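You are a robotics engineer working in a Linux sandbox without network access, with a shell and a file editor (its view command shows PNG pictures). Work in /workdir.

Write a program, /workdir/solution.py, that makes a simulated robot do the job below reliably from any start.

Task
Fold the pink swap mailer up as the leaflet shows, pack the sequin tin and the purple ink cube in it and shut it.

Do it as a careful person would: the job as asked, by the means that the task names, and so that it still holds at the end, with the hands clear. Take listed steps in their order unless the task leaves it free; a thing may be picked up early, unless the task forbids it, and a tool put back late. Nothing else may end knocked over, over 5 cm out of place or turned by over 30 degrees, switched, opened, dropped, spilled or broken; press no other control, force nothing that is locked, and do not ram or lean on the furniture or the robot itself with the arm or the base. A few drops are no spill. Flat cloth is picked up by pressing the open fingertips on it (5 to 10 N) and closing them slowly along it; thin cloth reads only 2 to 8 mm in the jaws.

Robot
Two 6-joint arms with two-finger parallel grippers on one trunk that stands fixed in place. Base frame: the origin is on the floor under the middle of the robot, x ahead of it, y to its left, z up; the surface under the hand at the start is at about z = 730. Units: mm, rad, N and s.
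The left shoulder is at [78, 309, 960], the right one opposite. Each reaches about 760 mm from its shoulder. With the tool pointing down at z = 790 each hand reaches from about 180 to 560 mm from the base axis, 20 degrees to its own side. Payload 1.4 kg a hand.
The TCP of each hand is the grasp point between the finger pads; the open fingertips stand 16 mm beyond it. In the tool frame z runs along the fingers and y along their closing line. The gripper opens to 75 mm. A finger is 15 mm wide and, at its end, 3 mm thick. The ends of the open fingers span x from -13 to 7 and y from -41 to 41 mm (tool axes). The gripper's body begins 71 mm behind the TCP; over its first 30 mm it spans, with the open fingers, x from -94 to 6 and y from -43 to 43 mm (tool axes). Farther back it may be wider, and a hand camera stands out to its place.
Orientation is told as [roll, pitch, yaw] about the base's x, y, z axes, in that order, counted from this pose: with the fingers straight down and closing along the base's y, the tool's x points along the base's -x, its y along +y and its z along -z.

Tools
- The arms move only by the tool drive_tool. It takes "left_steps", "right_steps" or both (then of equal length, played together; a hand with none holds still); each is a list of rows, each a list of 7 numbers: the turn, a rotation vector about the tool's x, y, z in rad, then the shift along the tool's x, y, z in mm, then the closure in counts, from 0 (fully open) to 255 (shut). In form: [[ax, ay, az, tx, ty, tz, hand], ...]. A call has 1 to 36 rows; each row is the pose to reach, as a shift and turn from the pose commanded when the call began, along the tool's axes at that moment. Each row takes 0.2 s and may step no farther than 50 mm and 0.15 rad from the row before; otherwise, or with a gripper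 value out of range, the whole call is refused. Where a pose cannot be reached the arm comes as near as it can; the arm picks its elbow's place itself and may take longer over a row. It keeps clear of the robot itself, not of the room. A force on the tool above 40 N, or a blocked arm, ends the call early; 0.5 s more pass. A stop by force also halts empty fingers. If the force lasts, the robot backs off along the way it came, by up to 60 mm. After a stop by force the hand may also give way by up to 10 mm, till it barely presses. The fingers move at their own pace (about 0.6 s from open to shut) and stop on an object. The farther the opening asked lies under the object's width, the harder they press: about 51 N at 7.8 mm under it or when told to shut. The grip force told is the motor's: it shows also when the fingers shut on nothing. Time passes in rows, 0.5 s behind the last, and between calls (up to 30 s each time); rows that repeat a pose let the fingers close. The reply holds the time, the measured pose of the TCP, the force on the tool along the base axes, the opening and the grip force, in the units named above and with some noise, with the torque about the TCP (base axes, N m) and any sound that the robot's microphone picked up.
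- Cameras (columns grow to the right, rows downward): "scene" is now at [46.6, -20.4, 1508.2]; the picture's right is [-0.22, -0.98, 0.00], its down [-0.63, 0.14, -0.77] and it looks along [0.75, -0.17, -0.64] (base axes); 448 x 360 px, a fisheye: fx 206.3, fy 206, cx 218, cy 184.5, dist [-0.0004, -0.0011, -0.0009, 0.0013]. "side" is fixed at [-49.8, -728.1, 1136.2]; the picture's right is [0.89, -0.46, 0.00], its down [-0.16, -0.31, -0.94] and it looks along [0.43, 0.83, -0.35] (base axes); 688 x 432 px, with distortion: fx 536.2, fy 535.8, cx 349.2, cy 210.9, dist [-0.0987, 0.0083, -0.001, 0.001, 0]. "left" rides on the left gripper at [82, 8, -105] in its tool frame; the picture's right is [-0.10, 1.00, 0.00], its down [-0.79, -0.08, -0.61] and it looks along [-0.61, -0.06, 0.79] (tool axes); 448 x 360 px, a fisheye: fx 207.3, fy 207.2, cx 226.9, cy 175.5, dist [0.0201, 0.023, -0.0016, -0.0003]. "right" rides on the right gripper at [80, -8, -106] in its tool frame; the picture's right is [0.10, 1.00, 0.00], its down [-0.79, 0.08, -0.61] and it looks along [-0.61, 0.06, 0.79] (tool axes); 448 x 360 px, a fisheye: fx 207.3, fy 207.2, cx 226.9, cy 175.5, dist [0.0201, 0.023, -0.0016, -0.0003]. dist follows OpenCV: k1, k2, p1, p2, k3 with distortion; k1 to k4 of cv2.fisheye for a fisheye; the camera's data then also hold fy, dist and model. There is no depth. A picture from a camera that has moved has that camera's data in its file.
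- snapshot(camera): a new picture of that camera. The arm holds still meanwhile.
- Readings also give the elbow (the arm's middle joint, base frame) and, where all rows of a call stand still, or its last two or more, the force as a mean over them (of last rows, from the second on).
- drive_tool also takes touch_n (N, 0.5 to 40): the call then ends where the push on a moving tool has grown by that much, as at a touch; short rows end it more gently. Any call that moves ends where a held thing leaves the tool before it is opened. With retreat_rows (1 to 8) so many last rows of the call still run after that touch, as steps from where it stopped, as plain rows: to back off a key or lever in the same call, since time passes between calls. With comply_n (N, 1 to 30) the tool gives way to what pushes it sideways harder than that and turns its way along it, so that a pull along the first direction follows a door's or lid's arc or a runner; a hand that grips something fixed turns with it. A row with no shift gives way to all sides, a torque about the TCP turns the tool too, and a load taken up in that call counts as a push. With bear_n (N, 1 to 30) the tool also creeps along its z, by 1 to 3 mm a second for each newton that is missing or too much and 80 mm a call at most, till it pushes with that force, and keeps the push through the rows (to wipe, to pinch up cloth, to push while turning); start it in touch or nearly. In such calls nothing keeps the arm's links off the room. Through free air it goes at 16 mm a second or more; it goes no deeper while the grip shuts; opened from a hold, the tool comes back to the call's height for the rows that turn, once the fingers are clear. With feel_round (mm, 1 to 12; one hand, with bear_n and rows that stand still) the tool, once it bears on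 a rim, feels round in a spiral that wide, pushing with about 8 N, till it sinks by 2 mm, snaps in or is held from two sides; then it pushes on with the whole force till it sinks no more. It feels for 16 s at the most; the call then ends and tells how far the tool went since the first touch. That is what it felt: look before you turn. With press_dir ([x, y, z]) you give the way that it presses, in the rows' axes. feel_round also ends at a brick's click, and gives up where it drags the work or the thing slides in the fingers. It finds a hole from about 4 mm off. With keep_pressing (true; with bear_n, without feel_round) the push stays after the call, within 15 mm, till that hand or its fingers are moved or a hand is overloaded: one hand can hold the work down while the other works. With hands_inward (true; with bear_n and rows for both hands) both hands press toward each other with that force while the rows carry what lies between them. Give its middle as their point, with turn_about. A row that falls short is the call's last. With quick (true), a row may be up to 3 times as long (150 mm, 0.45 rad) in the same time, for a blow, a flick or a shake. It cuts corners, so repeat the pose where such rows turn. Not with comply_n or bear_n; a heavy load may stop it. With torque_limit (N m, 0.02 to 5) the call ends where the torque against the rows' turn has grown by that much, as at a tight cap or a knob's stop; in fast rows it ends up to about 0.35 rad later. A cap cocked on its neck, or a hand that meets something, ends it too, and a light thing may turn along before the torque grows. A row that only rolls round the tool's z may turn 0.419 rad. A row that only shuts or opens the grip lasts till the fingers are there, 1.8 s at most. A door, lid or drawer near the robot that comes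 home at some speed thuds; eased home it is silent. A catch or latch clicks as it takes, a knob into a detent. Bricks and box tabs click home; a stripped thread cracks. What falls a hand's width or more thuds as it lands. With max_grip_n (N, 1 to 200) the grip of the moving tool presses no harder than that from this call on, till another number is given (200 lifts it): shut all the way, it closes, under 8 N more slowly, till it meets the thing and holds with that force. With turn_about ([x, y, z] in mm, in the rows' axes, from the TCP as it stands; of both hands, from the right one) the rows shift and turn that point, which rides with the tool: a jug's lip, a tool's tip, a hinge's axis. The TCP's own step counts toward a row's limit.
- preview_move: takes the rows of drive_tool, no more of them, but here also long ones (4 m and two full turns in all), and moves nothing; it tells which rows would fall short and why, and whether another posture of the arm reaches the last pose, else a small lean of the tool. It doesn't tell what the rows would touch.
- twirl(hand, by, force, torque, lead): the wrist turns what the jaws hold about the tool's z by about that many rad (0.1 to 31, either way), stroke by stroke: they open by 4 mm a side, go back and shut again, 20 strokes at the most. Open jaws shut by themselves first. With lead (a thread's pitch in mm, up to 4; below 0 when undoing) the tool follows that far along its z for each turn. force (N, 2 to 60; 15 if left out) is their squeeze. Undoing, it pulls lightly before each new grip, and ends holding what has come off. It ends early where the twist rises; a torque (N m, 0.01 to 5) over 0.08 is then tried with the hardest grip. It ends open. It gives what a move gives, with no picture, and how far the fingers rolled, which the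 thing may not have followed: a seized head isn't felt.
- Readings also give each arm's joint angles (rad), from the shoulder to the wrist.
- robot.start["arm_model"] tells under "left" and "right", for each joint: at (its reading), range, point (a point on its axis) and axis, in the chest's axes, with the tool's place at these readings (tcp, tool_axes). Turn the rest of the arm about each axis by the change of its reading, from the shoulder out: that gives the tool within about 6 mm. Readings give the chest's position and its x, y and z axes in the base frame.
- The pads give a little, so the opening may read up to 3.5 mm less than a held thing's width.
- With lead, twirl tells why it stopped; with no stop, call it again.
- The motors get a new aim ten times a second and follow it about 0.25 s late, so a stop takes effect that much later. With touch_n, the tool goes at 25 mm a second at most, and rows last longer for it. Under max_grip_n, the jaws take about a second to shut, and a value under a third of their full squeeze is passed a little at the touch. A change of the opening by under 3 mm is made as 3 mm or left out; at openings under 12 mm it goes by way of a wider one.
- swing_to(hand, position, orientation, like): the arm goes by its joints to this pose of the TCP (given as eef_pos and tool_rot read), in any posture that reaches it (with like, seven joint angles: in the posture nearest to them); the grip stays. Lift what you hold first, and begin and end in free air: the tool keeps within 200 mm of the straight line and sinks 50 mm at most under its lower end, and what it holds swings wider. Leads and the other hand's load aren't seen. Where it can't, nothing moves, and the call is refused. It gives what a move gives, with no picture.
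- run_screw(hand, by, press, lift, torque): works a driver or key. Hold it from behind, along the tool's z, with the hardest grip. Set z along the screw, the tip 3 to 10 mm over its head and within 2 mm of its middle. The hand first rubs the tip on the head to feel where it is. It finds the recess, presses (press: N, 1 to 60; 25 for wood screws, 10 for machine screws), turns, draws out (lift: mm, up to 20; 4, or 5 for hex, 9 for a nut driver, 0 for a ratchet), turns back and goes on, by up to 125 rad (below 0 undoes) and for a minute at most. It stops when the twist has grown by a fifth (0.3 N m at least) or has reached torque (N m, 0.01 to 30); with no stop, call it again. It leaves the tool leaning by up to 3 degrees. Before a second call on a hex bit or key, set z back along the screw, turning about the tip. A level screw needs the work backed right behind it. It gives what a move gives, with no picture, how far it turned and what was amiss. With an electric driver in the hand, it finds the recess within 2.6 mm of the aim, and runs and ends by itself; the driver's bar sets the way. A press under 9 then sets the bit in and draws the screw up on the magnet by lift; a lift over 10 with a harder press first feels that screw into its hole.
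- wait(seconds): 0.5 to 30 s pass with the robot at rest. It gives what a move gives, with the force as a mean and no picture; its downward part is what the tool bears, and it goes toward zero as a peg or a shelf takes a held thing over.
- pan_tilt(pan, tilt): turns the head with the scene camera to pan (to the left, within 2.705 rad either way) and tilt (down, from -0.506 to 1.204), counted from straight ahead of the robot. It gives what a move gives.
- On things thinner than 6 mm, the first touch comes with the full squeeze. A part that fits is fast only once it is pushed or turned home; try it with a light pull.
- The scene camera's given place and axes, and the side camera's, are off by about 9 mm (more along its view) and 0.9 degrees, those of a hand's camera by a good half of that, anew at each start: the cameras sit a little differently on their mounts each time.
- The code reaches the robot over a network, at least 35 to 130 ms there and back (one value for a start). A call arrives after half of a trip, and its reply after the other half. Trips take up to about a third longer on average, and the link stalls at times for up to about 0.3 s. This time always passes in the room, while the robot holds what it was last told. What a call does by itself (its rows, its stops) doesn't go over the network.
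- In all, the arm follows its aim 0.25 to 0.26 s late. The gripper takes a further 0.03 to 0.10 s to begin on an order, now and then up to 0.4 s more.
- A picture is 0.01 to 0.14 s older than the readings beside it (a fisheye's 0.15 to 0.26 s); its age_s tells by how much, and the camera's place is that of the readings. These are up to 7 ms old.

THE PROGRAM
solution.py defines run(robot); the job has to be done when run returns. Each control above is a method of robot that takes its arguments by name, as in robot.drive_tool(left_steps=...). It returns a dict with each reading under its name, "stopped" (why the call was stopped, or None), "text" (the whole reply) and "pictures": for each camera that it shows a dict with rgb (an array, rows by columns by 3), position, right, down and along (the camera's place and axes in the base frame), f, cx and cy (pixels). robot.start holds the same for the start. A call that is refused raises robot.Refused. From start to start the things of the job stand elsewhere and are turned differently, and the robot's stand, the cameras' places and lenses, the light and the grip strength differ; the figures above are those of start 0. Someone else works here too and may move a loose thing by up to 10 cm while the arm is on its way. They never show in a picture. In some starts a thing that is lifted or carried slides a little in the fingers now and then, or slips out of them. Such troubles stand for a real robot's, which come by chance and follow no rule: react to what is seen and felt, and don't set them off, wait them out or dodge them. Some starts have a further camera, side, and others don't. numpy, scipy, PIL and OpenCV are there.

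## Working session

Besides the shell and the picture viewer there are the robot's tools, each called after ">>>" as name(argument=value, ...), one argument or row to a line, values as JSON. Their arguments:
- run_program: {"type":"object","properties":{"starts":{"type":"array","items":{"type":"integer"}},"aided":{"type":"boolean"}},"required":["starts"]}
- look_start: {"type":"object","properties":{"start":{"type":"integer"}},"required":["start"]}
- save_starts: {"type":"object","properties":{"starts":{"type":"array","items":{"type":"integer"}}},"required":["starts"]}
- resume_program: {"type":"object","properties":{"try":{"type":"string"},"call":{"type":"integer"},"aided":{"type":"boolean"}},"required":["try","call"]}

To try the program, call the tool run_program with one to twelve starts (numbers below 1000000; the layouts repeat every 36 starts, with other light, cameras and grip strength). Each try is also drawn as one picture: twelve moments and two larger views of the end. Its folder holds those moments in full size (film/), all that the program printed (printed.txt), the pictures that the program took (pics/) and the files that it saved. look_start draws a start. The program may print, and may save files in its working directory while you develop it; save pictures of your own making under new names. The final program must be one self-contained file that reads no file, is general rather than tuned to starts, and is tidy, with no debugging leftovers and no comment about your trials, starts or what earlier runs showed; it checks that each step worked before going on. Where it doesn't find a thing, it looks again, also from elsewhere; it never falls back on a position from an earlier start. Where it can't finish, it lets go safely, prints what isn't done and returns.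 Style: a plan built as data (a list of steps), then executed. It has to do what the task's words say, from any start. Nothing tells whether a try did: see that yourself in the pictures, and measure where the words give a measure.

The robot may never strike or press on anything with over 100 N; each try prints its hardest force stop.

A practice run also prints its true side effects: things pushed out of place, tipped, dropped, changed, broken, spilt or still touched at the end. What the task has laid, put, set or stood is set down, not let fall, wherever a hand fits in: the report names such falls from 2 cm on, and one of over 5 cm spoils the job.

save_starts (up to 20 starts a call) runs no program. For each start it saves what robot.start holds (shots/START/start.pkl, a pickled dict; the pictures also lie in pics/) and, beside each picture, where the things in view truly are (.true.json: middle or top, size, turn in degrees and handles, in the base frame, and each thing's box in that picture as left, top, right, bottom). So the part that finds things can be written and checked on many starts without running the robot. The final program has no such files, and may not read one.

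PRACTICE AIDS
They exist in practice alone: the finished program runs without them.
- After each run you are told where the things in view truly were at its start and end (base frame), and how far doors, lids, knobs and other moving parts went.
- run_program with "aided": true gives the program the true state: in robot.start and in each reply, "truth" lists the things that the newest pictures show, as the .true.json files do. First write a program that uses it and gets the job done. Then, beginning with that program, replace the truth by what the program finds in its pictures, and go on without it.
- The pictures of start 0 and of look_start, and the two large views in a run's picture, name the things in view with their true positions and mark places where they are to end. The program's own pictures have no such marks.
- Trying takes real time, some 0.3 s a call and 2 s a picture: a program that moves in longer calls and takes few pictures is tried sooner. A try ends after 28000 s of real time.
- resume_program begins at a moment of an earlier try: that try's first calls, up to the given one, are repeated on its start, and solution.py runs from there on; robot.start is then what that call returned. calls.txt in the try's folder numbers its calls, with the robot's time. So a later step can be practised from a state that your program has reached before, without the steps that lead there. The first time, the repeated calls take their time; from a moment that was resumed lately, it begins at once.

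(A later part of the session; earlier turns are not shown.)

```bash
cd /workdir && cat src/10_* src/20_* src/30_*
```

```text
"""Folds a flat mailer into a box, packs a tin and an ink cube in it and shuts it.

The arms are soft and their readings are off, so one running estimate (Belief) holds the errors
of both arms and of the head camera together with the mailer's place and its 16 crease angles,
and every picture refines it. The job itself is the list PLAN at the end of this file.

Lengths are in mm, forces in N, joint angles in rad and all other angles in degrees. The mailer's
own frame lies under the middle of its base: x to its right, y to its back (the lid's side), z up.
"""
import itertools
from collections import namedtuple
from functools import lru_cache

import cv2
import numpy as np
from scipy.optimize import least_squares
from scipy.spatial.transform import Rotation

HANDS = ("left", "right")
SIDE = {"left": -1, "right": 1}
TABLE = 730.0
X, Y, Z = np.eye(3)
CELL = 5  # of the map of the table
GROUND = np.stack(np.broadcast_arrays(np.arange(100, 900, CELL)[:, None], np.arange(-650, 650, CELL), TABLE), -1)


class Trouble(Exception):
    """A step cannot go on as it was meant to."""


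def first(choices, lack):
    for choice in choices:
        return choice
    raise Trouble(lack)


# ---------------------------------------------------------------- geometry

def pose(place=(0, 0, 0), axes=np.eye(3)):
    T = np.eye(4)
    T[:3, :3], T[:3, 3] = axes, place
    return T


def inv(T):
    return pose(-T[:3, :3].T @ T[:3, 3], T[:3, :3].T)


def apply(T, points):
    return np.asarray(points, float) @ T[:3, :3].T + T[:3, 3]


def spin(vector):
    return cv2.Rodrigues(np.asarray(vector, float))[0]


def turn(axis, degrees):
    return spin(axis * np.radians(degrees))


def rotvec(R):
    return Rotation.from_matrix(R).as_rotvec()


def blend(A, B, t):
    axes = spin(t * rotvec(B[:3, :3] @ A[:3, :3].T)) @ A[:3, :3]
    return pose(A[:3, 3] + t * (B[:3, 3] - A[:3, 3]), axes)


def on_table(x, y, yaw=0):
    return pose((x, y, TABLE), turn(Z, yaw))


def cell(points):
    """The rows and columns of the table's map in which the points lie."""
    index = np.round((np.asarray(points)[..., :2] - GROUND[0, 0, :2]) / CELL).astype(int)
    return tuple(np.clip(index, 0, np.subtract(GROUND.shape[:2], 1)).T)


def cs(degrees):
    return np.array([np.cos(np.radians(degrees)), np.sin(np.radians(degrees))])


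def heading(v):
    return np.degrees(np.arctan2(v[1], v[0]))


def wrap(degrees, period=360):
    return (degrees + period / 2) % period - period / 2


def norm(v):
    return np.linalg.norm(v, axis=-1)


def unit(v):
    return v / (norm(v)[..., None] + 1e-12)


# ---------------------------------------------------------------- the arms

SHOULDER = {"left": np.array([60., 300, 960]), "right": np.array([60., -300, 960])}
LINKS = np.array([(0, 0, 0), (20, 0, 0), (0, 0, 264), (-60, 0, 245), (0, 0, 74), (0, 0, 0), (44, 0, 166.)])
AXES = np.array([Z, Y, Y, Y, X, Z, 0 * Z])
LIMITS = np.array([(-2.5, 2.5), (-1.536, 2.059), (.035, 3.054), (-1.536, 1.536), (-1.536, 1.536), (-2.059, 2.059)])
MID_POSTURE = np.array([0, .7, 1.4, .7, 0, 0, 0])
STIFFNESS = np.array([80, 80, 80, 10, 10, 10]) * 1000.  # of the joints, N mm per rad
NO_ERROR = np.zeros((7, 8))  # for each joint and the tool: a turn, a shift, a gain and a sag
TIP = np.array([1.25, 0, 16])  # middle of the fingers' end, in the tool frame

# Balls (x, y, z, radius) that cover the arm, by the index of the frame that carries them.
BALLS = {index: np.array(balls, float) for index, balls in {
    6: [(1, 0, 10, 7), (-6, 0, -14, 13), (-20, 0, -45, 24), (-6, 32, -78, 10), (-6, -32, -78, 10),
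        (-86, 33, -78, 11), (-86, -33, -78, 11), (-44, 0, -85, 32), (-44, 0, -120, 33), (-44, 0, -155, 33),
        (10, 0, -120, 10), (35, 0, -120, 7), (60, 0, -120, 7), (88, 0, -118, 20)],
    3: [(-3, 12, 9, 39), (-3, -12, 9, 39), (-72, 12, 55, 22), (-72, -12, 55, 22), (-72, 12, 89, 22),
        (-72, -12, 89, 22), (-35, 0, 57, 31)],
    2: [(-48, 0, 196, 34), (-46, 0, 145, 34), (-34, 0, 87, 40), (-8, 0, 31, 36)],
    1: [(0, 0, z, 38) for z in (60, 110, 160, 210, 264)]}.items()}
RADII = np.concatenate([balls[:, 3] for balls in BALLS.values()])
BEHIND_PALM = slice(7, None)


def arm_frames(hand, q, error=NO_ERROR):
    """The frames of the six joints and of the tool."""
    q = np.append(q, 0)
    bend = q - MID_POSTURE
    angles = q + error[:, 6] * bend + error[:, 7] * bend ** 2 / 2
    T, frames = pose(SHOULDER[hand]), []
    for link, axis, angle, e in zip(LINKS, AXES, angles, error):
        T = T @ pose(link + e[3:6], spin(e[:3]) @ spin(axis * angle))
        frames.append(T)
    return frames


def joints_for(hand, T):
    """The joint angles that read as tool pose T, and how far they are from the nearest limit."""
    R = T[:3, :3]
    wrist = T[:3, 3] - R @ LINKS[6] - SHOULDER[hand]
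    swing = np.arctan2(wrist[1], wrist[0])
    out, across, up = spin(-swing * Z) @ R
    pitch = np.arctan2(out[2], up[2]) % (2 * np.pi)
    r = np.hypot(*wrist[:2]) - LINKS[1, 0] - LINKS[4, 2] * np.sin(pitch)
    z = wrist[2] - LINKS[4, 2] * np.cos(pitch)
    upper, fore = norm(LINKS[2:4])
    cosine = (r * r + z * z - upper ** 2 - fore ** 2) / (2 * upper * fore)
    bend = np.arccos(np.clip(cosine, -1, 1))
    lift = np.arctan2(r, z) - np.arctan2(fore * np.sin(bend), upper + fore * np.cos(bend))
    elbow = bend + np.arctan2(-LINKS[3, 0], LINKS[3, 2])
    q = np.array([swing, lift, elbow, pitch - lift - elbow, -np.arcsin(np.clip(across[2], -1, 1)),
                  np.arctan2(across[0], across[1])])
    return q, min(*(q - LIMITS[:, 0]), *(LIMITS[:, 1] - q), bend - .2 - max(cosine - 1, 0))


def levers(frames, point):
    """How the point moves with each joint (6 x 3)."""
    F = np.array(frames[:6])
    return np.cross(np.einsum("jab,jb->ja", F[:, :3, :3], AXES[:6]), point - F[:, :3, 3])


def error_jacobian(frames, q):
    """How the tool turns and shifts with each of the arm's errors (6 x 56)."""
    J = np.zeros((6, 7, 8))
    for j, (F, bend) in enumerate(zip(frames, np.append(q, 0) - MID_POSTURE)):
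        before = frames[j - 1][:3, :3] if j else np.eye(3)
        axis, reach = F[:3, :3] @ AXES[j], frames[-1][:3, 3] - F[:3, 3]
        J[:3, j, :3], J[3:, j, :3], J[3:, j, 3:6] = before, np.cross(before.T, reach).T, before
        J[:, j, 6:] = np.outer(np.r_[axis, np.cross(axis, reach)], [bend, bend ** 2 / 2])
    return J.reshape(6, -1)


def error_spread():
    spread = np.tile([.0067] * 3 + [.9] * 3 + [.008, .0055], (7, 1))
    spread[:, :3] = np.hypot(spread[:, :3], AXES * np.radians([1.5, 2, 2, 4, 4, 5, 0])[:, None])
    spread[0, 3:6], spread[6, :3], spread[6, 3:6] = 8, .01, 3
    return spread.ravel()


def arm_balls(frames):
    return np.vstack([apply(frames[index], balls[:, :3]) for index, balls in BALLS.items()])


def gap_between(a, b):
    return (norm(a[:, None] - b) - RADII - RADII[:, None]).min()


def gap_to_pedestal(balls):
    beyond = balls[:, ::2] - (164, 865)
    return (norm(np.maximum(beyond, 0)) + np.minimum(beyond.max(1), 0) - RADII).min()


@lru_cache(None)
def gripper_parts(gap):
    """Points on the two fingers and on the palm, in the tool frame."""
    finger = np.array([(x, min(gap / 2 + y, max(43, gap / 2 + 12)), 16 - back)
                       for back in (0, 6, 12, 20, 28, 38, 48, 58, 68, 78)
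                       for x in np.linspace(-4 - .95 * back, 6.5, 2 + back // 12)
                       for y in (0, np.interp(back, (0, 28, 68, 87), (2.4, 7.5, 24, 28)))])
    palm = np.array([(x, y, z) for x in np.linspace(-94, 8, 8) for y in np.linspace(-46, 46, 8) for z in (-66, -88)])
    return finger, finger * (1, -1, 1), np.vstack([palm, [(-20, -36, -140), (-20, 36, -140)]])


# ---------------------------------------------------------------- the mailer

Panel = namedtuple("Panel", "name parent hinge outline")


def cut_panels():
    """The panels as they lie in the flat blank, each after the one that it hangs on."""
    def mirrored(points):
        return [(-x, y) for x, y in points[::-1]]

    middle = [("base", None, (0, 0), [(80.8, -51), (80.8, 51)]),
              ("front", "base", (0, -51), [(4.5, -89), (10.3, -95), (11, -98.7), (78.5, -98.7), (78.5, -51)]),
              ("back", "base", (0, 51), [(78.5, 51), (78.5, 99)]),
              ("lid", "back", (0, 99), [(72.3, 99), (72.3, 198.5)]),
              ("tuck", "lid", (0, 198.5), [(67.8, 198.5), (67.8, 218), (65.2, 227.9), (58, 236.5), (46, 240.4)])]
    panels = [Panel(name, parent, hinge, half + mirrored(half)) for name, parent, hinge, half in middle]
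    ear = [(78.5, 53), (121, 53), (124.4, 57), (124.4, 82), (100, 96), (78.5, 97.5)]
    wing = [(72.3, 101), (85.3, 106), (93, 113.1), (99.6, 121.7), (105.3, 130.8), (111.6, 143), (111.6, 180),
            (72.3, 193.5)]
    inner = [(133.7, -48.7), (179, -45.8), (179, -11), (181.5, -8), (181.5, 8), (179, 11), (179, 45.8), (133.7, 48.7)]
    for side, sign in SIDE.items():
        for name, parent, hinge, outline in (
                ("front_ear", "front", 78.5, [(x, -y) for x, y in ear[::-1]]),
                ("back_ear", "back", 78.5, ear),
                ("wing", "lid", 72.3, wing),
                ("outer", "base", 80.8, [(80.8, -52.3), (128.8, -52.3), (128.8, 52.3), (80.8, 52.3)]),
                ("top", side + "_outer", 128.8, [(128.8, -49), (133.7, -49), (133.7, 49), (128.8, 49)]),
                ("inner", side + "_top", 133.7, inner)):
            panels.append(Panel(f"{side}_{name}", parent, (sign * hinge, 0), outline if sign > 0 else mirrored(outline)))
    return panels


class Card:
    """The shape of the mailer: where its panels, faces and edges are for given crease angles."""

    def __init__(self):
        panels = cut_panels()
        self.names = [panel.name for panel in panels]
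        self.parents = [0] + [self.names.index(panel.parent) for panel in panels[1:]]
        self.hinges = np.array([(*panel.hinge, 0) for panel in panels], float)
        self.axes = np.cross(unit(self.hinges), Z)
        self.moves_with = np.eye(len(panels))
        self.labels = np.full((1000, 1000), -1, np.int16)
        self.sides = np.tile([0, 0, 1e3], (len(panels), 12, 1))
        self.rims, marks = [], []
        for k, panel in enumerate(panels):
            self.moves_with[k] = np.maximum(self.moves_with[k], self.moves_with[self.parents[k]])
            outline = np.array(panel.outline, float)
            cv2.fillPoly(self.labels, [np.int32(np.round(2 * outline + 500))], k)
            hull = cv2.convexHull(np.float32(outline))[:, 0]
            outward = unit(np.roll(hull, -1, 0) - hull)[:, ::-1] * (1, -1)
            self.sides[k, :len(hull)] = np.c_[outward, (outward * hull).sum(1)]
            rim = []
            for a, b in zip(outline, np.roll(outline, -1, 0)):
                rim += [(*p, 0) for p in np.linspace(a, b, int(norm(b - a) / 15) + 2)[:-1]]
                count = int(norm(b - a) / 6)
                marks += [(k, *(a + (b - a) * (i + .5) / count), 0, *unit(b - a), 0) for i in range(count)]
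            self.rims.append(np.array(rim))
        marks = np.array(marks)
        owner, parents = marks[:, 0].astype(int), np.array(self.parents)
        beside = self.label_at(marks[:, 1:4] + 1.5 * np.cross(marks[:, 4:], Z))
        keep = (beside <= 0) | (parents[beside] != owner)
        self.owner, self.marks, self.along = owner[keep], marks[keep, 1:4], marks[keep, 4:]
        self.on_crease = (beside == parents[owner])[keep]

    def label_at(self, flat):
        cell = np.clip(np.nan_to_num(2 * flat[..., :2] + 500.5), 0, 999).astype(int)
        return self.labels[cell[..., 1], cell[..., 0]]

    def frames(self, box, angles):
        """For each panel, the motion from the flat blank to the base frame."""
        frames = [box @ pose(.75 * Z)]
        for parent, hinge, axis, angle in zip(self.parents[1:], self.hinges[1:], self.axes[1:], angles):
            R = turn(axis, angle)
            frames.append(frames[parent] @ pose(hinge - R @ hinge, R))
        return np.array(frames)

    @staticmethod
    def flatten(frames, points):
        return (points - frames[:, None, :3, 3]) @ frames[:, :3, :3]

    def distances(self, frames, points):
        """From each panel to each point."""
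        flat = self.flatten(frames, points)
        beside = (flat[..., :2] @ self.sides[..., :2].transpose(0, 2, 1) - self.sides[:, None, :, 2]).max(2)
        return np.hypot(np.maximum(beside, 0), flat[..., 2])

    def hides(self, frames, points, eye):
        flat, eye = self.flatten(frames, points), self.flatten(frames, eye[None])
        share = flat[..., 2] / (flat[..., 2] - eye[..., 2] + 1e-9)
        hit = self.label_at(flat + share[..., None] * (eye - flat)) == np.arange(len(frames))[:, None]
        return (hit & (share > 0) & (share < 1) & (abs(flat[..., 2]) > .9)).any(0)


CARD = Card()
CREASES = CARD.names[1:]
MIDDLE, SWEEP = 40 * Y, 205  # the circle that holds the flat blank
```

```bash
cd /workdir && cat src/40_* src/45_* src/50_*
```

```text
# ---------------------------------------------------------------- pictures

Edges = namedtuple("Edges", "panel point pixel normal outer")
# Tints, as weights for the logarithms of red, green and blue.
ROSY, PURPLE, TEAL = np.float32([(.6, -1, .4), (0, -1, 1), (-1, .3, .7)])


def sample(image, pixels):
    pixels = np.float32(pixels)
    return cv2.remap(image, pixels[..., 0], pixels[..., 1], cv2.INTER_LINEAR)


def distance_to(cells):
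    return CELL * cv2.distanceTransform(np.uint8(~cells), cv2.DIST_L2, 5).clip(0, 1e3)


class View:
    """One picture from a fisheye camera. T is where that camera is believed to have been."""

    def __init__(self, name, data, q=None):
        self.name, self.q, self.rgb = name, q, data["rgb"]
        self.focal, self.centre = np.array([data["f"], data["fy"]]), np.array([data["cx"], data["cy"]])
        self.lens = np.r_[np.asarray(data["dist"])[::-1], 1]
        axes = Rotation.from_matrix(np.column_stack([data["right"], data["down"], data["along"]])).as_matrix()
        self.T = self.told = pose(data["position"], axes)
        self.smooth = cv2.GaussianBlur(np.float32(self.rgb), (0, 0), .7)
        red, green, blue = cv2.split(self.smooth)
        self.layers = cv2.merge([red, .6 * red + .4 * blue - green])
        self.logs = np.log(self.smooth + 12)
        self.pink = np.clip((np.minimum(self.logs @ ROSY, self.logs @ PURPLE + .25) - .05) / .1, -1, 1)
        self.pink *= np.minimum(self.smooth.max(2) / 30, 1)
        rows, columns = np.indices(red.shape)
        in_lens = np.hypot(columns - self.centre[0], rows - self.centre[1]) < 1.1 * self.focal[0]
        glare = cv2.morphologyEx(np.uint8((red > 248) & (green > 232)), cv2.MORPH_OPEN, np.ones((5, 5)))
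        self.known = np.float32(in_lens & (glare == 0))

    def project(self, points, T=None):
        local = apply(inv(self.T if T is None else T), points)
        angle = np.minimum(np.arctan2(norm(local[..., :2]), local[..., 2]), 2)
        return self.centre + self.focal * unit(local[..., :2]) * (angle * np.polyval(self.lens, angle ** 2))[..., None]

    def hide_arm(self, frames, gap, own):
        """Marks the pixels that an arm covers as telling nothing."""
        for part in gripper_parts(round(gap)):
            points = apply(frames[-1], part)
            if apply(inv(self.T), points)[:, 2].min() > 0:
                hull = cv2.convexHull(np.int32(self.project(points)))
                cv2.fillPoly(self.known, [hull], 0)
                cv2.polylines(self.known, [hull], True, 0, 3 if own else 5)
        if not own:
            balls = arm_balls(frames)[BEHIND_PALM]
            for ball, pixel, radius in zip(apply(inv(self.T), balls), self.project(balls), RADII[BEHIND_PALM]):
                size = self.focal[0] * (radius + 8) / norm(ball)
                if ball[2] > 0:
                    cv2.circle(self.known, (int(pixel[0]), int(pixel[1])), int(size), 0, -1)

    def silhouette(self, frames):
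        mask = np.zeros(self.pink.shape, np.uint8)
        pixels = np.int32(16 * self.project(np.vstack([apply(F, rim) for F, rim in zip(frames, CARD.rims)])))
        for rim in np.split(pixels, np.cumsum([len(rim) for rim in CARD.rims])[:-1]):
            if norm(rim / 16 - self.centre).min() < 1.2 * self.focal[0]:
                cv2.fillPoly(mask, [rim], 255, shift=4)
        return mask

    def edges(self, frames, angles, mask):
        """The points on the card's rims and bent creases that this picture should show."""
        F, eye = frames[CARD.owner], self.T[:3, 3]
        point = np.einsum("nab,nb->na", F[:, :3, :3], CARD.marks) + F[:, :3, 3]
        point += .5 * F[:, :3, 2] * np.sign(((eye - point) * F[:, :3, 2]).sum(1))[:, None]
        pixel = self.project(point)
        along = self.project(point + np.einsum("nab,nb->na", F[:, :3, :3], CARD.along)) - pixel
        normal = unit(along)[:, ::-1] * (1, -1)
        flanks = pixel[:, None] + np.array([-2.5, 2.5])[:, None] * normal[:, None]
        card = sample(mask, flanks) > 127
        keep = (card.any(1) & (sample(self.known, flanks).min(1) > .9) & ~CARD.hides(frames, point, eye)
                & ~(CARD.on_crease & (abs(angles[CARD.owner - 1]) < 30)))
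        normal[~card[:, 0]] *= -1
        return Edges(CARD.owner[keep], point[keep], pixel[keep], normal[keep], ~card.all(1)[keep])

    def seek(self, edges, reach):
        """For each edge point: how far off the edge shows within its reach (pixels), and how plainly (0 to 1)."""
        reach = np.broadcast_to(reach, len(edges.pixel))[:, None]
        steps = np.arange(-np.ceil(reach.max()) - 2, np.ceil(reach.max()) + 2.1, .5)
        spots = edges.pixel[:, None] + steps[:, None] * edges.normal[:, None]
        values, pink, known = sample(self.layers, spots), sample(self.pink, spots), sample(self.known, spots)
        drop = values[:, 1:-5] - values[:, 5:-1]
        inner = abs(drop[..., 0]) / (values[:, 3:-3, 0].mean(1, keepdims=True) + 20) / .2
        outer = drop[..., 1] / (values[:, :-6, 0] + 20) / .1 * (pink[:, :-6] > -.3) * (pink[:, 6:] < .8)
        strength = np.where(edges.outer[:, None], outer, inner) * (known[:, :-6] * known[:, 6:] > .9)
        before, here, after = strength[:, :-2], strength[:, 1:-1], strength[:, 2:]
        offset = steps[4:-4] + np.clip(.25 * (after - before) / (2 * here - before - after + 1e-6), -.25, .25)
        plain = np.minimum(here, 1) * (here >= before) * (here >= after) * (abs(offset) <= reach)
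        best = np.arange(len(plain)), (plain * (1 - .5 * (offset / reach) ** 2)).argmax(1)
        return offset[best], plain[best]

    def likeness(self, frames, angles):
        """How well the mailer in that shape explains this picture."""
        mask = self.silhouette(frames)
        pixels_per_mm = self.focal[0] / max(norm(frames[0, :3, 3] - self.T[:3, 3]), 170)
        score = float((self.pink * self.known)[mask > 0].sum()) / (40 * pixels_per_mm)
        edges = self.edges(frames, angles, mask)
        if len(edges.pixel):
            offset, plain = self.seek(edges, 3)
            score += pixels_per_mm * (plain * (1 - offset ** 2 / 14) - .35).sum()
        return score

    def slopes(self, points, normals):
        """How far each point's picture moves along its normal for a shift along x, y and z."""
        moved = self.project(points[:, None] + .1 * np.eye(3)) - self.project(points)[:, None]
        return 10 * (moved * normals[:, None]).sum(2)


def camera_mount(view, mount, gap):
    """Where a hand camera truly sits, from the outline of its own open fingers."""
    marks = []
    for sign in (1, -1):
        marks += [(6.5, sign * (gap / 2 + np.interp(z, (-52, -12, 16), (24.6, 7.7, 2.5))), z, 0, sign, .17 + .23 * (z < -12))
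                  for z in np.r_[np.linspace(13, -9, 8), np.linspace(-18, -44, 8)]]
        marks += [(-4 - .95 * (16 - z), sign * gap / 2, z, 0, -sign, 0) for z in np.linspace(13, 2, 8)]
        marks += [(6.5, sign * (gap / 2 + y), 16, 0, 0, 1) for y in (.8, 1, 1.2, 1.4)]
    points, outward = np.hsplit(np.array(marks), 2)
    along = np.where(outward[:, 2:] == 0, (.95, 0, 1), np.cross(X, outward))
    grey, shift = cv2.GaussianBlur(np.float32(view.rgb).mean(2), (0, 0), .5), np.zeros(3)
    for stage, reach in enumerate((9, 5, 10, 3, 3)):
        T = pose(shift) @ mount
        pixel = view.project(points, T)
        normal = unit(view.project(points + .1 * along, T) - pixel)[:, ::-1] * (1, -1)
        normal *= np.sign(((view.project(points + .1 * outward, T) - pixel) * normal).sum(1))[:, None]
        steps = np.arange(-reach - 2, reach + 2.01, .25)
        values = sample(grey, pixel[:, None] + steps[:, None] * normal[:, None])
        rise = (values[:, 12:-4] - values[:, 4:-12]) * (values[:, :-16] < 90)
        near = abs(np.arange(rise.shape[1]) - rise.argmax(1)[:, None]) < 8
        weight = np.maximum(rise - .6 * rise.max(1, keepdims=True), 0) * near + 1e-9
        found = pixel + (weight @ steps[8:-8] / weight.sum(1))[:, None] * normal
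        use = (rise.max(1) > 15) & ((outward[:, 2] < 1) | (stage > 1))
        shift = least_squares(lambda s: np.r_[((view.project(points, pose(s) @ mount) - found) * normal).sum(1)[use], s / 8],
                              shift, loss="soft_l1", f_scale=.5).x
    return pose(shift) @ mount


class Thing:
    """Something to pack. It is told by the pattern that its top makes in one tint."""
    FINE = 4  # pixels of the pattern to a cell of the map

    def __init__(self, name, width, height, tint, contrast, pattern, square):
        self.name, self.width, self.height, self.square = name, width, height, square
        self.tint, self.contrast, self.patterns = tint, contrast, {}
        steps = np.arange(-21, 22) * CELL / self.FINE
        for yaw in np.arange(15) * (6 if square else 12):
            x, y = np.tensordot(turn(Z, -yaw)[:2, :2], np.meshgrid(steps, steps, indexing="ij"), 1)
            shape = cv2.GaussianBlur(np.float32(pattern(abs(x), abs(y))), (0, 0), 1.5)
            self.patterns[yaw] = (shape - shape.mean()) / shape.std() / shape.size

    def sightings(self, view, cells):
        """The likeliest places among those cells of the map: likeness (up to 1) and (x, y, yaw)."""
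        ground = cv2.resize(GROUND + self.height * Z, None, fx=self.FINE, fy=self.FINE)
        pixels, size = view.project(ground), self.patterns[0].shape
        known, tint = sample(view.known, pixels), sample(view.logs @ self.tint, pixels)
        share = cv2.blur(known, size)
        tint = known * tint + (1 - known) * cv2.blur(known * tint, size) / (share + 1e-3)
        tint = cv2.GaussianBlur(tint, (0, 0), 1.3)
        spread = np.sqrt(abs(cv2.blur(tint ** 2, size) - cv2.blur(tint, size) ** 2) + self.contrast ** 2)
        scores = np.array([cv2.filter2D(tint, -1, pattern) for pattern in self.patterns.values()])
        score = scores.max(0) / spread * (share > .6) * np.kron(cells, np.ones((self.FINE, self.FINE)))
        for _ in range(3):
            i, j = np.unravel_index(score.argmax(), score.shape)
            yield score[i, j], np.array([*ground[i, j, :2], list(self.patterns)[scores[:, i, j].argmax()]])
            score *= norm(ground - ground[i, j]) > self.width


TIN = Thing("sequin tin", 48, 18, TEAL, .012, lambda x, y: (np.hypot(x, y) < 22.5) - 1.8 * (x < 16) * (y < 6), False)
CUBE = Thing("ink cube", 33, 15, PURPLE, .12, lambda x, y: np.maximum(x, y) < 17, True)


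# ---------------------------------------------------------------- the running estimate

PLACE, TILT, ANGLES = slice(0, 3), slice(3, 6), slice(6, 22)
ERRORS = {"left": slice(22, 78), "right": slice(78, 134), "scene": slice(134, 140)}
SLOT = {name: ANGLES.start + k for k, name in enumerate(CREASES)}
SHAKE = np.array([.0008] * 3 + [.8] * 3)  # of a camera, from one picture to the next


class Belief:
    """A Kalman filter over the mailer's place (x, y, yaw), lift and tilt, its creases, and the robot's errors."""

    def __init__(self):
        spread = np.r_[np.ones(ANGLES.stop), error_spread(), error_spread(), [.016] * 3, [10] * 3]
        self.x, self.P = np.zeros(len(spread)), np.diag(spread ** 2)
        self.mount = {}
        self.settled = dict.fromkeys(CREASES, 0.)  # creases that lie flat or are locked

    def __getitem__(self, crease):
        return self.x[SLOT[crease]]

    @property
    def box(self):
        return on_table(*self.x[PLACE])

    def spread(self, crease):
        return np.sqrt(self.P[SLOT[crease], SLOT[crease]])

    def error(self, hand):
        return self.x[ERRORS[hand]].reshape(NO_ERROR.shape)

    def panels(self, x=None):
        x = self.x if x is None else x
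        lift, *tilt = x[TILT]
        return CARD.frames(on_table(*x[PLACE]) @ pose(lift * Z, spin(np.radians([*tilt, 0]))), x[ANGLES])

    def point(self, panel, flat):
        return apply(self.panels()[CARD.names.index(panel)], flat)

    def doubt(self, slots, spread, value=None):
        """Forgets what was known about these numbers, but for a value and its spread."""
        slots = np.atleast_1d(np.arange(len(self.x))[slots])
        self.P[slots], self.P[:, slots] = 0, 0
        self.P[slots, slots] = np.square(spread)
        if value is not None:
            self.x[slots] = value

    def expect(self, spread=8, **angles):
        for crease, value in angles.items():
            self.settled.pop(crease, None)
            self.doubt(SLOT[crease], spread, value)

    def loosen(self, by):
        """The free creases may have turned by up to that much. Returns their ranges."""
        free = {crease: self[crease] for crease in CREASES if by and crease not in self.settled}
        self.expect(by / 3, **free)
        return {crease: (angle - by, angle + by) for crease, angle in free.items()}

    def allow(self, shift, held):
        """The mailer may have moved by about this many mm since the last look."""
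        self.P[PLACE, PLACE] += np.diag(np.square([shift, shift, shift / 2]))
        self.P[ANGLES, ANGLES] += np.eye(len(CREASES)) * min(shift, 4) ** 2
        self.doubt(TILT, [3, 3, 2] if held else [.3, .15, .15], 0)
        for crease, value in self.settled.items():
            self.doubt(SLOT[crease], 2 if held or value else .5, value)

    def aim(self, view):
        """Sets the view's camera pose. Returns its pivot and how it turns and shifts with the errors."""
        if view.name == "scene":
            error = self.x[ERRORS["scene"]]
            view.T = pose(view.told[:3, 3] + error[3:], spin(error[:3]) @ view.told[:3, :3])
            return view.T[:3, 3], np.eye(6)
        frames = arm_frames(view.name, view.q, self.error(view.name))
        view.T = frames[-1] @ self.mount[view.name]
        return frames[-1][:3, 3], error_jacobian(frames, view.q)

    def likeness(self, views, x=None):
        x = self.x if x is None else x
        frames = self.panels(x)
        return sum(view.likeness(frames, x[ANGLES]) for view in views)

    def scan(self, views, slot, values):
        """Tries the values for one number and keeps the one that fits the pictures best."""
        scores = []
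        for value in values:
            x = self.x.copy()
            x[slot] = value
            scores.append(self.likeness(views, x) - .03 * abs(value - self.x[slot]))
        self.x[slot] = values[int(np.argmax(scores))]

    def measure(self, view, shake, reach):
        """The edges' offsets in one picture, how they change with the state and the shake, and the share found."""
        pivot, by_error = self.aim(view)
        view.T = pose(pivot + shake[3:], spin(shake[:3])) @ pose(-pivot) @ view.T
        frames = self.panels()
        edges = view.edges(frames, self.x[ANGLES], view.silhouette(frames))
        if len(edges.pixel) < 5:
            return None
        slope = view.slopes(edges.point, edges.normal)
        axes = np.einsum("kab,kb->ka", frames[:, :3, :3], CARD.axes)
        hinges = np.einsum("kab,kb->ka", frames[:, :3, :3], CARD.hinges) + frames[:, :3, 3]
        moment = np.cross(edges.point[:, None] - hinges, slope[:, None]) * np.pi / 180
        by_shake = -np.c_[np.cross(edges.point - pivot, slope), slope]
        J = np.zeros((len(slope), len(self.x)))
        J[:, PLACE] = np.c_[slope[:, :2], moment[:, 0, 2]]
        J[:, TILT] = np.c_[slope[:, 2], moment[:, 0] @ frames[0, :3, :2]]
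        J[:, ANGLES] = ((moment * axes).sum(2) * CARD.moves_with[edges.panel])[:, 1:]
        J[:, ERRORS[view.name]] = by_shake @ by_error
        reach = np.clip(2.5 * np.sqrt(((J @ self.P) * J).sum(1)) + 2, 2.5, reach)
        offset, plain = view.seek(edges, reach)
        weight = np.where(plain > .25, plain, 0) * np.where(edges.outer, 1, np.minimum(3 / reach, 1) ** 2)
        weight /= 1.5 + (slope ** 2).sum(1)
        return J, by_shake, offset, weight, reach, ((plain > .25) & (abs(offset) < 1.5))[edges.outer]

    def fit(self, views, prior, reaches=(30, 24, 18, 12, 8, 5, 3, 2.5)):
        """Pulls the estimate onto the card's edges. Returns the share of its outline found, and the new covariance."""
        size = len(self.x)
        knowledge = np.diag(np.r_[np.zeros(size), np.tile(SHAKE ** -2, len(views))])
        knowledge[:size, :size] = np.linalg.inv(self.P)
        change, normal, found = np.r_[self.x - prior, np.zeros(6 * len(views))], knowledge, []
        for reach in reaches:
            rows = []
            for k, view in enumerate(views):
                own = slice(size + 6 * k, size + 6 * k + 6)
                seen = self.measure(view, change[own], reach)
                if seen:
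                    J = np.zeros((len(seen[0]), len(change)))
                    J[:, :size], J[:, own] = seen[:2]
                    rows.append((J, *seen[2:]))
            if not rows:
                break
            J, offset, weight, reach, found = (np.concatenate(column) for column in zip(*rows))
            step = np.zeros(len(change))
            for slack in (1, 3, 5):
                trust = weight / (1 + ((offset - J @ step) / np.maximum(reach / slack, .7)) ** 2)
                normal = knowledge + J.T @ (trust[:, None] * J)
                step = np.linalg.solve(normal, J.T @ (trust * offset) - knowledge @ change)
            change += step
            self.x = prior + change[:size]
        for view in views:
            self.aim(view)
        return np.sum(found) / max(len(found), 30), np.linalg.inv(normal)[:size, :size]

    def search(self, view):
        """Finds the mailer, in its believed shape, anywhere in a picture of the head camera."""
        self.aim(view)
        ground = view.project(GROUND)
        seen, best = np.pad(sample(view.pink * view.known, ground), 60), None
        x, (row, column) = self.x.copy(), cell((400, 0))
        for yaw in range(-180, 180, 5):
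            x[PLACE] = *GROUND[row, column, :2], yaw
            shape = np.float32(sample(view.silhouette(self.panels(x)), ground[row - 60:row + 61, column - 60:column + 61])) / 255
            pattern = shape - .6 * cv2.GaussianBlur(shape, (0, 0), 5)
            _, score, _, (j, i) = cv2.minMaxLoc(cv2.matchTemplate(seen, pattern, cv2.TM_CCORR))
            best = max(best or (score,), (score, *GROUND[i, j, :2], yaw))
        self.doubt(PLACE, [12, 12, 5], best[1:])

    def update(self, views, unsure):
        """Takes in pictures. unsure gives, for some creases, the range in which they have to be sought."""
        prior = self.x.copy()
        share, P = self.fit(views, prior)
        for crease, (low, high) in unsure.items():
            self.scan(views, SLOT[crease], np.r_[self[crease], np.arange(low, high + 1, 3.)])
            prior[SLOT[crease]] = self[crease]
            share, P = self.fit(views, prior, (12, 8, 5, 3, 2.5))
        return share, P
```

```bash
cd /workdir && cat src/60_* src/70_*
```

```text
# ---------------------------------------------------------------- moving

# A pose of the fingers, the point on them that works, the force that it is to give, and the opening.
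Way = namedtuple("Way", "T tip force gap", defaults=(TIP, np.zeros(3), None))
# The same for one row of a call, by joint angles.
Row = namedtuple("Row", "q tip force gap")


def leaning(toward, lean, roll=0):
    """Tool axes with the fingers leaning from straight down toward a compass direction."""
    return turn(Z, toward) @ turn(Y, -lean) @ turn(Z, roll) @ np.diag([-1., 1, -1])


def sideways(lean):
    """Tool axes with the jaws closing in the y-z plane and the fingers leaning toward +y."""
    return leaning(90, lean, -90)


def jaws(closing, pointing):
    """Tool axes from the line along which the jaws close and the way that the fingers point."""
    z = unit(np.asarray(pointing, float))
    y = unit(closing - z * (z @ closing))
    return np.column_stack([np.cross(y, z), y, z])


def outward(hand, point):
    """The compass direction from the shoulder to the point."""
    return heading(point[:2] - SHOULDER[hand][:2])


class Stance:
    """Makes ways in a frame. They are written for the frame's right half; sign -1 mirrors them."""

    def __init__(self, frame, sign=1):
        self.frame, self.sign = frame, sign

    def __call__(self, point, axes, tip=TIP, force=(0, 0, 0), gap=None):
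        mirror, flip = np.array([self.sign, 1, 1]), np.array([1, self.sign, 1])
        axes, tip = mirror[:, None] * axes * flip, flip * tip
        return Way(self.frame @ pose(mirror * point - axes @ tip, axes), tip, self.frame[:3, :3] @ (mirror * force), gap)


over_table = Stance(on_table(0, 0))


def shifted(way, by):
    return way._replace(T=pose(by) @ way.T)


def drawn_back(way, by):
    return shifted(way, -by * way.T[:3, 2])


class Arms:
    """Moves the true fingertips: it allows for the arms' errors, and bends their soft joints for a wanted force."""

    def __init__(self, robot, belief):
        self.robot, self.belief, self.reply = robot, belief, robot.start
        self.rows = {hand: Row(None, TIP, None, self.opening(hand)) for hand in HANDS}
        self.sent, self.clicks, self.still = {}, 0, False
        for hand in HANDS:
            self.start_afresh(hand)

    def start_afresh(self, hand):
        self.sent[hand] = self.reading(hand)
        self.rows[hand] = self.rows[hand]._replace(q=self.joints(hand), force=np.zeros(3))

    def reading(self, hand):
        axes = Rotation.from_euler("xyz", self.reply[hand + "_tool_rot"]).as_matrix() @ leaning(0, 0)
        return pose(self.reply[hand + "_eef_pos"], axes)

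    def opening(self, hand):
        return self.reply[hand + "_finger_gap"]

    def joints(self, hand):
        return joints_for(hand, self.reading(hand))[0]

    def frames(self, hand, q=None):
        return arm_frames(hand, self.joints(hand) if q is None else q, self.belief.error(hand))

    def aim(self, hand, **changes):
        """The way that the hand was last sent to."""
        q, *rest = self.rows[hand]
        return Way(self.frames(hand, q)[-1], *rest)._replace(**changes)

    def lag(self, hand):
        """From where the working point is to where it was sent."""
        way = self.aim(hand)
        return apply(way.T, way.tip) - apply(self.frames(hand)[-1], way.tip)

    def solve(self, hand, T):
        q, room = joints_for(hand, T)
        for _ in range(4):
            q, room = joints_for(hand, T @ inv(self.frames(hand, q)[-1]) @ arm_frames(hand, q)[-1])
        return q, room

    def reaches(self, hand, ways, spare=.05):
        for way in ways:
            q, room = self.solve(hand, way.T)
            if room < spare or gap_to_pedestal(arm_balls(arm_frames(hand, q))) < 25:
                return False
        return True

    def command(self, hand, row):
        frames = arm_frames(hand, row.q)
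        q = row.q + levers(frames, apply(frames[-1], row.tip)) @ row.force / STIFFNESS
        return arm_frames(hand, np.clip(q, LIMITS[:, 0] + .01, LIMITS[:, 1] - .01))

    def drive(self, rows, hold=0, **options):
        rows = {hand: line + line[-1:] * hold for hand, line in rows.items()}
        frames = {hand: [self.command(hand, row) for row in rows.get(hand, [self.rows[hand]])] for hand in HANDS}
        left, right = np.broadcast_arrays(*([arm_balls(F) for F in frames[hand]] for hand in HANDS))
        room = [min(gap_between(a, b), gap_to_pedestal(a), gap_to_pedestal(b)) for a, b in zip(left, right)]
        if min(room) < min(5, room[0] - 1):
            raise Trouble("an arm would come too near the robot itself")
        for first in range(0, len(left), 36):
            steps = {}
            for hand, line in rows.items():
                part = list(zip(frames[hand], line))[first:first + 36]
                moves = [(inv(self.sent[hand]) @ F[-1], row.gap) for F, row in part]
                steps[hand + "_steps"] = [[*rotvec(D[:3, :3]), *D[:3, 3], int(round(np.clip(255 - 3.4 * gap, 0, 255)))]
                                          for D, gap in moves]
            self.reply, self.still = self.robot.drive_tool(**steps, **options), False
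            self.clicks += "click" in str(self.reply.get("heard"))
            last = min(first + 36, len(left)) - 1
            for hand, line in rows.items():
                self.sent[hand], self.rows[hand] = frames[hand][last][-1], line[last]
            halted = [hand for hand in HANDS
                      if self.reply["stopped"] or any(key.startswith(hand + " hand out of reach") for key in self.reply)]
            for hand in halted:
                self.start_afresh(hand)
            if halted:
                raise Trouble(self.reply["stopped"] or f"the {halted[0]} hand fell short")

    def move(self, paths, speed=120, hold=0, **options):
        """Takes hands along straight lines through their ways, in step with each other."""
        last, rows = {hand: self.aim(hand) for hand in paths}, {hand: [] for hand in paths}
        for k in range(max(map(len, paths.values()))):
            goal = {hand: ways[min(k, len(ways) - 1)] for hand, ways in paths.items()}
            count = 1 + int(max(max(5 * norm(b.T[:3, 3] - a.T[:3, 3]) / speed, norm(b.force - a.force) / 2.5,
                                    norm(rotvec(a.T[:3, :3].T @ b.T[:3, :3])) / .12)
                                for a, b in zip(last.values(), goal.values())))
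            for hand, b in goal.items():
                a = last[hand]
                last[hand] = b = b._replace(gap=a.gap if b.gap is None else b.gap)
                for t in np.arange(1, count + 1) / count:
                    q, room = self.solve(hand, blend(a.T, b.T, t))
                    if room < -.03:
                        raise Trouble(f"the {hand} hand cannot reach there")
                    rows[hand].append(Row(q, b.tip, a.force + t * (b.force - a.force), a.gap + t * (b.gap - a.gap)))
        self.drive(rows, hold, **options)

    def swing(self, hand, postures, gap):
        """Takes a free hand through postures by its joints."""
        rows, last = [], self.rows[hand].q
        for q in postures:
            samples = [arm_frames(hand, p)[-1] for p in np.linspace(last, q, 9)]
            steps = [inv(A) @ B for A, B in zip(samples, samples[1:])]
            count = 1 + int(8 * max(max(norm(D[:3, 3]) / 36, norm(rotvec(D[:3, :3])) / .135) for D in steps))
            rows += [Row(p, TIP, np.zeros(3), gap) for p in np.linspace(last, q, count + 1)[1:]]
            last = q
        self.drive({hand: rows})

    def grip(self, hand, gap, force=200):
        self.drive({hand: [self.rows[hand]._replace(gap=gap)]}, hold=3, max_grip_n=force)
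        return self.opening(hand)

    def wait(self, seconds):
        self.reply, self.still = self.robot.wait(seconds=seconds), True

    def settle(self, hand, most=2):
        """Against springy card: changes the push, by a few N at most, till the working point is where it was sent."""
        for _ in range(2):
            row, lag = self.rows[hand], self.lag(hand)
            if norm(lag) < 2:
                break
            frames = arm_frames(hand, row.q)
            J = levers(frames, apply(frames[-1], row.tip))
            more = .85 * np.linalg.solve(J.T @ (J / STIFFNESS[:, None]), lag)
            self.drive({hand: [row._replace(force=row.force + more * min(1, most / norm(more)))]}, hold=1)


# ---------------------------------------------------------------- looking and getting about

CAMERAS = ("left", "right", "scene")


def other(hand):
    return HANDS[hand == "left"]


def rest(hand):
    return over_table((300, -400 * SIDE[hand], 190), leaning(0, 5), gap=75)


class Job:
    """What the steps share: the arms, the estimate, and a map of the table."""

    def __init__(self, robot):
        self.robot, self.belief = robot, Belief()
        self.arms = Arms(robot, self.belief)
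        self.found, self.attempt = False, 0
        self.inland = np.zeros(GROUND.shape[:2])  # distance to where the free table ends
        self.headroom = np.full(GROUND.shape[:2], 1e3)  # distance to what stands at its back
        self.bench = self.station = None  # the mailer's place (x, y, yaw) while it is flat, and afterwards
        self.things = {}  # where they were last seen
        self.load = None  # the hand and the thing that it carries
        self.holders = set()  # the hands that grip the mailer

    def stance(self, side="right"):
        return Stance(self.belief.box, SIDE[side])

    def view(self, camera):
        if not self.arms.still:
            self.arms.wait(.8)
        data = self.robot.snapshot(camera=camera)["pictures"][camera]
        view = View(camera, data, self.arms.joints(camera) if camera in HANDS else None)
        if camera in HANDS and camera not in self.belief.mount:
            self.belief.mount[camera] = inv(self.arms.reading(camera)) @ view.told
        self.belief.aim(view)
        for hand in HANDS:
            view.hide_arm(self.arms.frames(hand), self.arms.opening(hand), hand == camera)
        return view

    def look(self, cameras=CAMERAS, shift=6, sweep=0, **unsure):
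        """Takes pictures and finds the mailer in them, first near its believed place and then anywhere.

        It may have moved by about shift, its free creases by up to sweep, and the named creases within their ranges.
        """
        belief = self.belief
        for crease, (low, high) in unsure.items():
            belief.expect((high - low) / 5, **{crease: (low + high) / 2})
        belief.allow(shift, bool(self.holders))
        views = [self.view(camera) for camera in cameras]
        before = belief.x.copy(), belief.P.copy()
        share, P = belief.update(views, {**belief.loosen(sweep), **unsure}) if self.found else (0, None)
        if share < .75:
            views += [] if "scene" in cameras else [self.view("scene")]
            near = belief.likeness(views) if self.found else -np.inf, share, belief.x, P
            belief.x = before[0].copy()
            belief.search(next(view for view in views if view.name == "scene"))
            share, P = belief.update(views, {**belief.loosen(45), **unsure})
            if belief.likeness(views) < near[0]:
                _, share, belief.x, P = near
        if share < .6:
            belief.x, belief.P = before
            raise Trouble("the mailer is not seen well enough")
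        belief.P, self.found = P, True
        for view in views:
            belief.aim(view)
        return views

    def survey(self, cameras):
        """Maps the free part of the table: what has the tint of the table round the blank."""
        green, covered = np.zeros((2, *GROUND.shape[:2]), bool)
        for view in self.look(cameras):
            pixels = view.project(GROUND)
            known, tint = sample(view.known, pixels) > .9, cv2.blur(sample(view.logs @ ROSY, pixels), (3, 3))
            off_card = distance_to(sample(view.silhouette(self.belief.panels()), pixels) > 0)
            around = known & (abs(off_card - 50) < 30) & (tint < .02)
            if around.sum() > 50:
                green[known], covered[known] = tint[known] < np.median(tint[around]) + .04, off_card[known] < 20
        _, parts, sizes, _ = cv2.connectedComponentsWithStats(np.uint8(green))
        if len(sizes) < 2:
            raise Trouble("the table is not seen")
        hull = cv2.convexHull(cv2.findNonZero(np.uint8(parts == 1 + sizes[1:, cv2.CC_STAT_AREA].argmax())))
        free = distance_to(distance_to(green | covered) > 35) > 35
        free &= cv2.fillPoly(np.zeros(free.shape, np.uint8), [hull], 1) > 0
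        self.inland = distance_to(~free)
        self.headroom = distance_to(~free & (GROUND[..., 0] > 540) & (abs(GROUND[..., 1]) < 280))

    def clearance(self, hand, q, gap, panels):
        """How far the hand and arm stay from everything known."""
        frames = self.arms.frames(hand, q)
        balls = arm_balls(frames)
        points = np.vstack([balls[BEHIND_PALM], apply(frames[-1], np.vstack(gripper_parts(round(gap))))])
        radii = np.pad(RADII[BEHIND_PALM], (0, len(points) - len(RADII[BEHIND_PALM])))
        height = points[:, 2] - TABLE
        apart = [height + 8, self.headroom[cell(points)] + .2 * height]
        apart += [np.maximum(norm(points[:, :2] - place[:2]) - 26, height - 14) for place in self.things.values()]
        if self.found:
            apart += list(CARD.distances(panels, points))
        read, beside = arm_balls(arm_frames(hand, q)), arm_balls(self.arms.command(other(hand), self.arms.rows[other(hand)]))
        return min((apart - radii).min(), gap_to_pedestal(read), gap_between(read, beside),
                   gap_between(balls, arm_balls(self.arms.frames(other(hand)))))

    def travel(self, hand, way):
        """Takes a free hand to the way, round whatever is between."""
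        arms, panels = self.arms, self.belief.panels()
        here = arms.aim(hand)
        gap = here.gap if way.gap is None else way.gap

        def stops(way):
            away = unit((way.T[:3, 3] - panels[0, :3, 3]) * (1, 1, 0))
            detours = [0 * Z, -55 * way.T[:3, 2], 50 * Z, 120 * Z, 80 * away + 25 * Z, 120 * away + 110 * Z,
                       -130 * SIDE[hand] * Y + 40 * Z, -110 * way.T[:3, 2]]
            solved = [arms.solve(hand, w.T) for w in [shifted(way, by) for by in detours] + [rest(hand)]]
            return [tuple(q) if room > 0 else None for q, room in solved]

        @lru_cache(None)
        def room(a, b):
            count = 2 + int(abs(np.subtract(a, b)) @ (500, 450, 350, 250, 200, 100) / 30)
            return min(self.clearance(hand, q, max(gap, here.gap), panels) for q in np.linspace(a, b, count))

        def length(route):
            return norm(np.diff(route, axis=0) * (500, 450, 350, 250, 200, 100)).sum()

        starts, ends = [tuple(arms.rows[hand].q)] + stops(here)[1:], stops(way)
        if ends[0] is None:
            raise Trouble(f"the {hand} hand cannot reach there")
        routes = sorted(((starts[0], a, b, ends[0]) for a in starts for b in ends if a and b), key=length)
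        for wanted in (20, 10, 3):
            need = {q: min(wanted, room(q, q) - 1.5) for q in (starts[0], ends[0])}
            for route in routes:
                if all(room(a, b) >= min(need.get(a, wanted), need.get(b, wanted)) for a, b in zip(route, route[1:])):
                    return arms.swing(hand, [b for a, b in zip(route, route[1:]) if a != b] or route[-1:], gap)
        raise Trouble(f"there is no free way for the {hand} hand")

    def press(self, hand, way, force):
        """Holds the card down with the shut fingertips."""
        self.travel(hand, shifted(way, 20 * Z)._replace(gap=0))
        self.arms.move({hand: [way, way._replace(force=-force * Z)]}, speed=60)

    def clamp(self, hand):
        """Shuts the jaws on the card that is between them."""
        self.holders.add(hand)
        if self.arms.grip(hand, 0) < .5:
            raise Trouble(f"the {hand} hand has missed the card")

    def let_go(self, hand, by=45):
        """Takes the force off, opens the jaws if they hold the card, and draws the hand back."""
        arms = self.arms
        ways = [arms.aim(hand, force=np.zeros(3))]
        if hand in self.holders:
            arms.move({hand: ways})
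            arms.grip(hand, arms.opening(hand) + 22)
            self.holders.remove(hand)
            ways = [arms.aim(hand)]
        exits = [drawn_back(ways[0], by), shifted(ways[0], by * Z), shifted(ways[0], by * (Z + X - SIDE[hand] * Y) / 2)]
        arms.move({hand: ways + [way for way in exits if arms.reaches(hand, [way], 0)][:1]})

    def release(self):
        for hand in sorted(self.holders):
            self.let_go(hand, 70)
        self.retire()

    def recover(self):
        """Frees both hands safely after a step went wrong, and looks at the mailer afresh."""
        if self.load:
            (hand, thing), self.load = self.load, None
            way = self.arms.aim(hand)
            if self.arms.grip(hand, 0, 15) > 10:
                self.arms.move({hand: [shifted(way, (TABLE + 21 - way.T[2, 3]) * Z)]}, speed=45)
            self.arms.grip(hand, thing.width + 8)
            del self.things[thing]
        for hand in sorted(HANDS, key=lambda hand: hand in self.holders):
            self.let_go(hand, 60)
        self.retire()
        self.look(shift=15, sweep=45)

    def retire(self, hands=HANDS):
        for hand in sorted(hands, key=lambda hand: SIDE[hand] * self.arms.reading(hand)[1, 3]):
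            if norm(self.arms.aim(hand).T[:3, 3] - rest(hand).T[:3, 3]) > 20:
                self.travel(hand, rest(hand))
```

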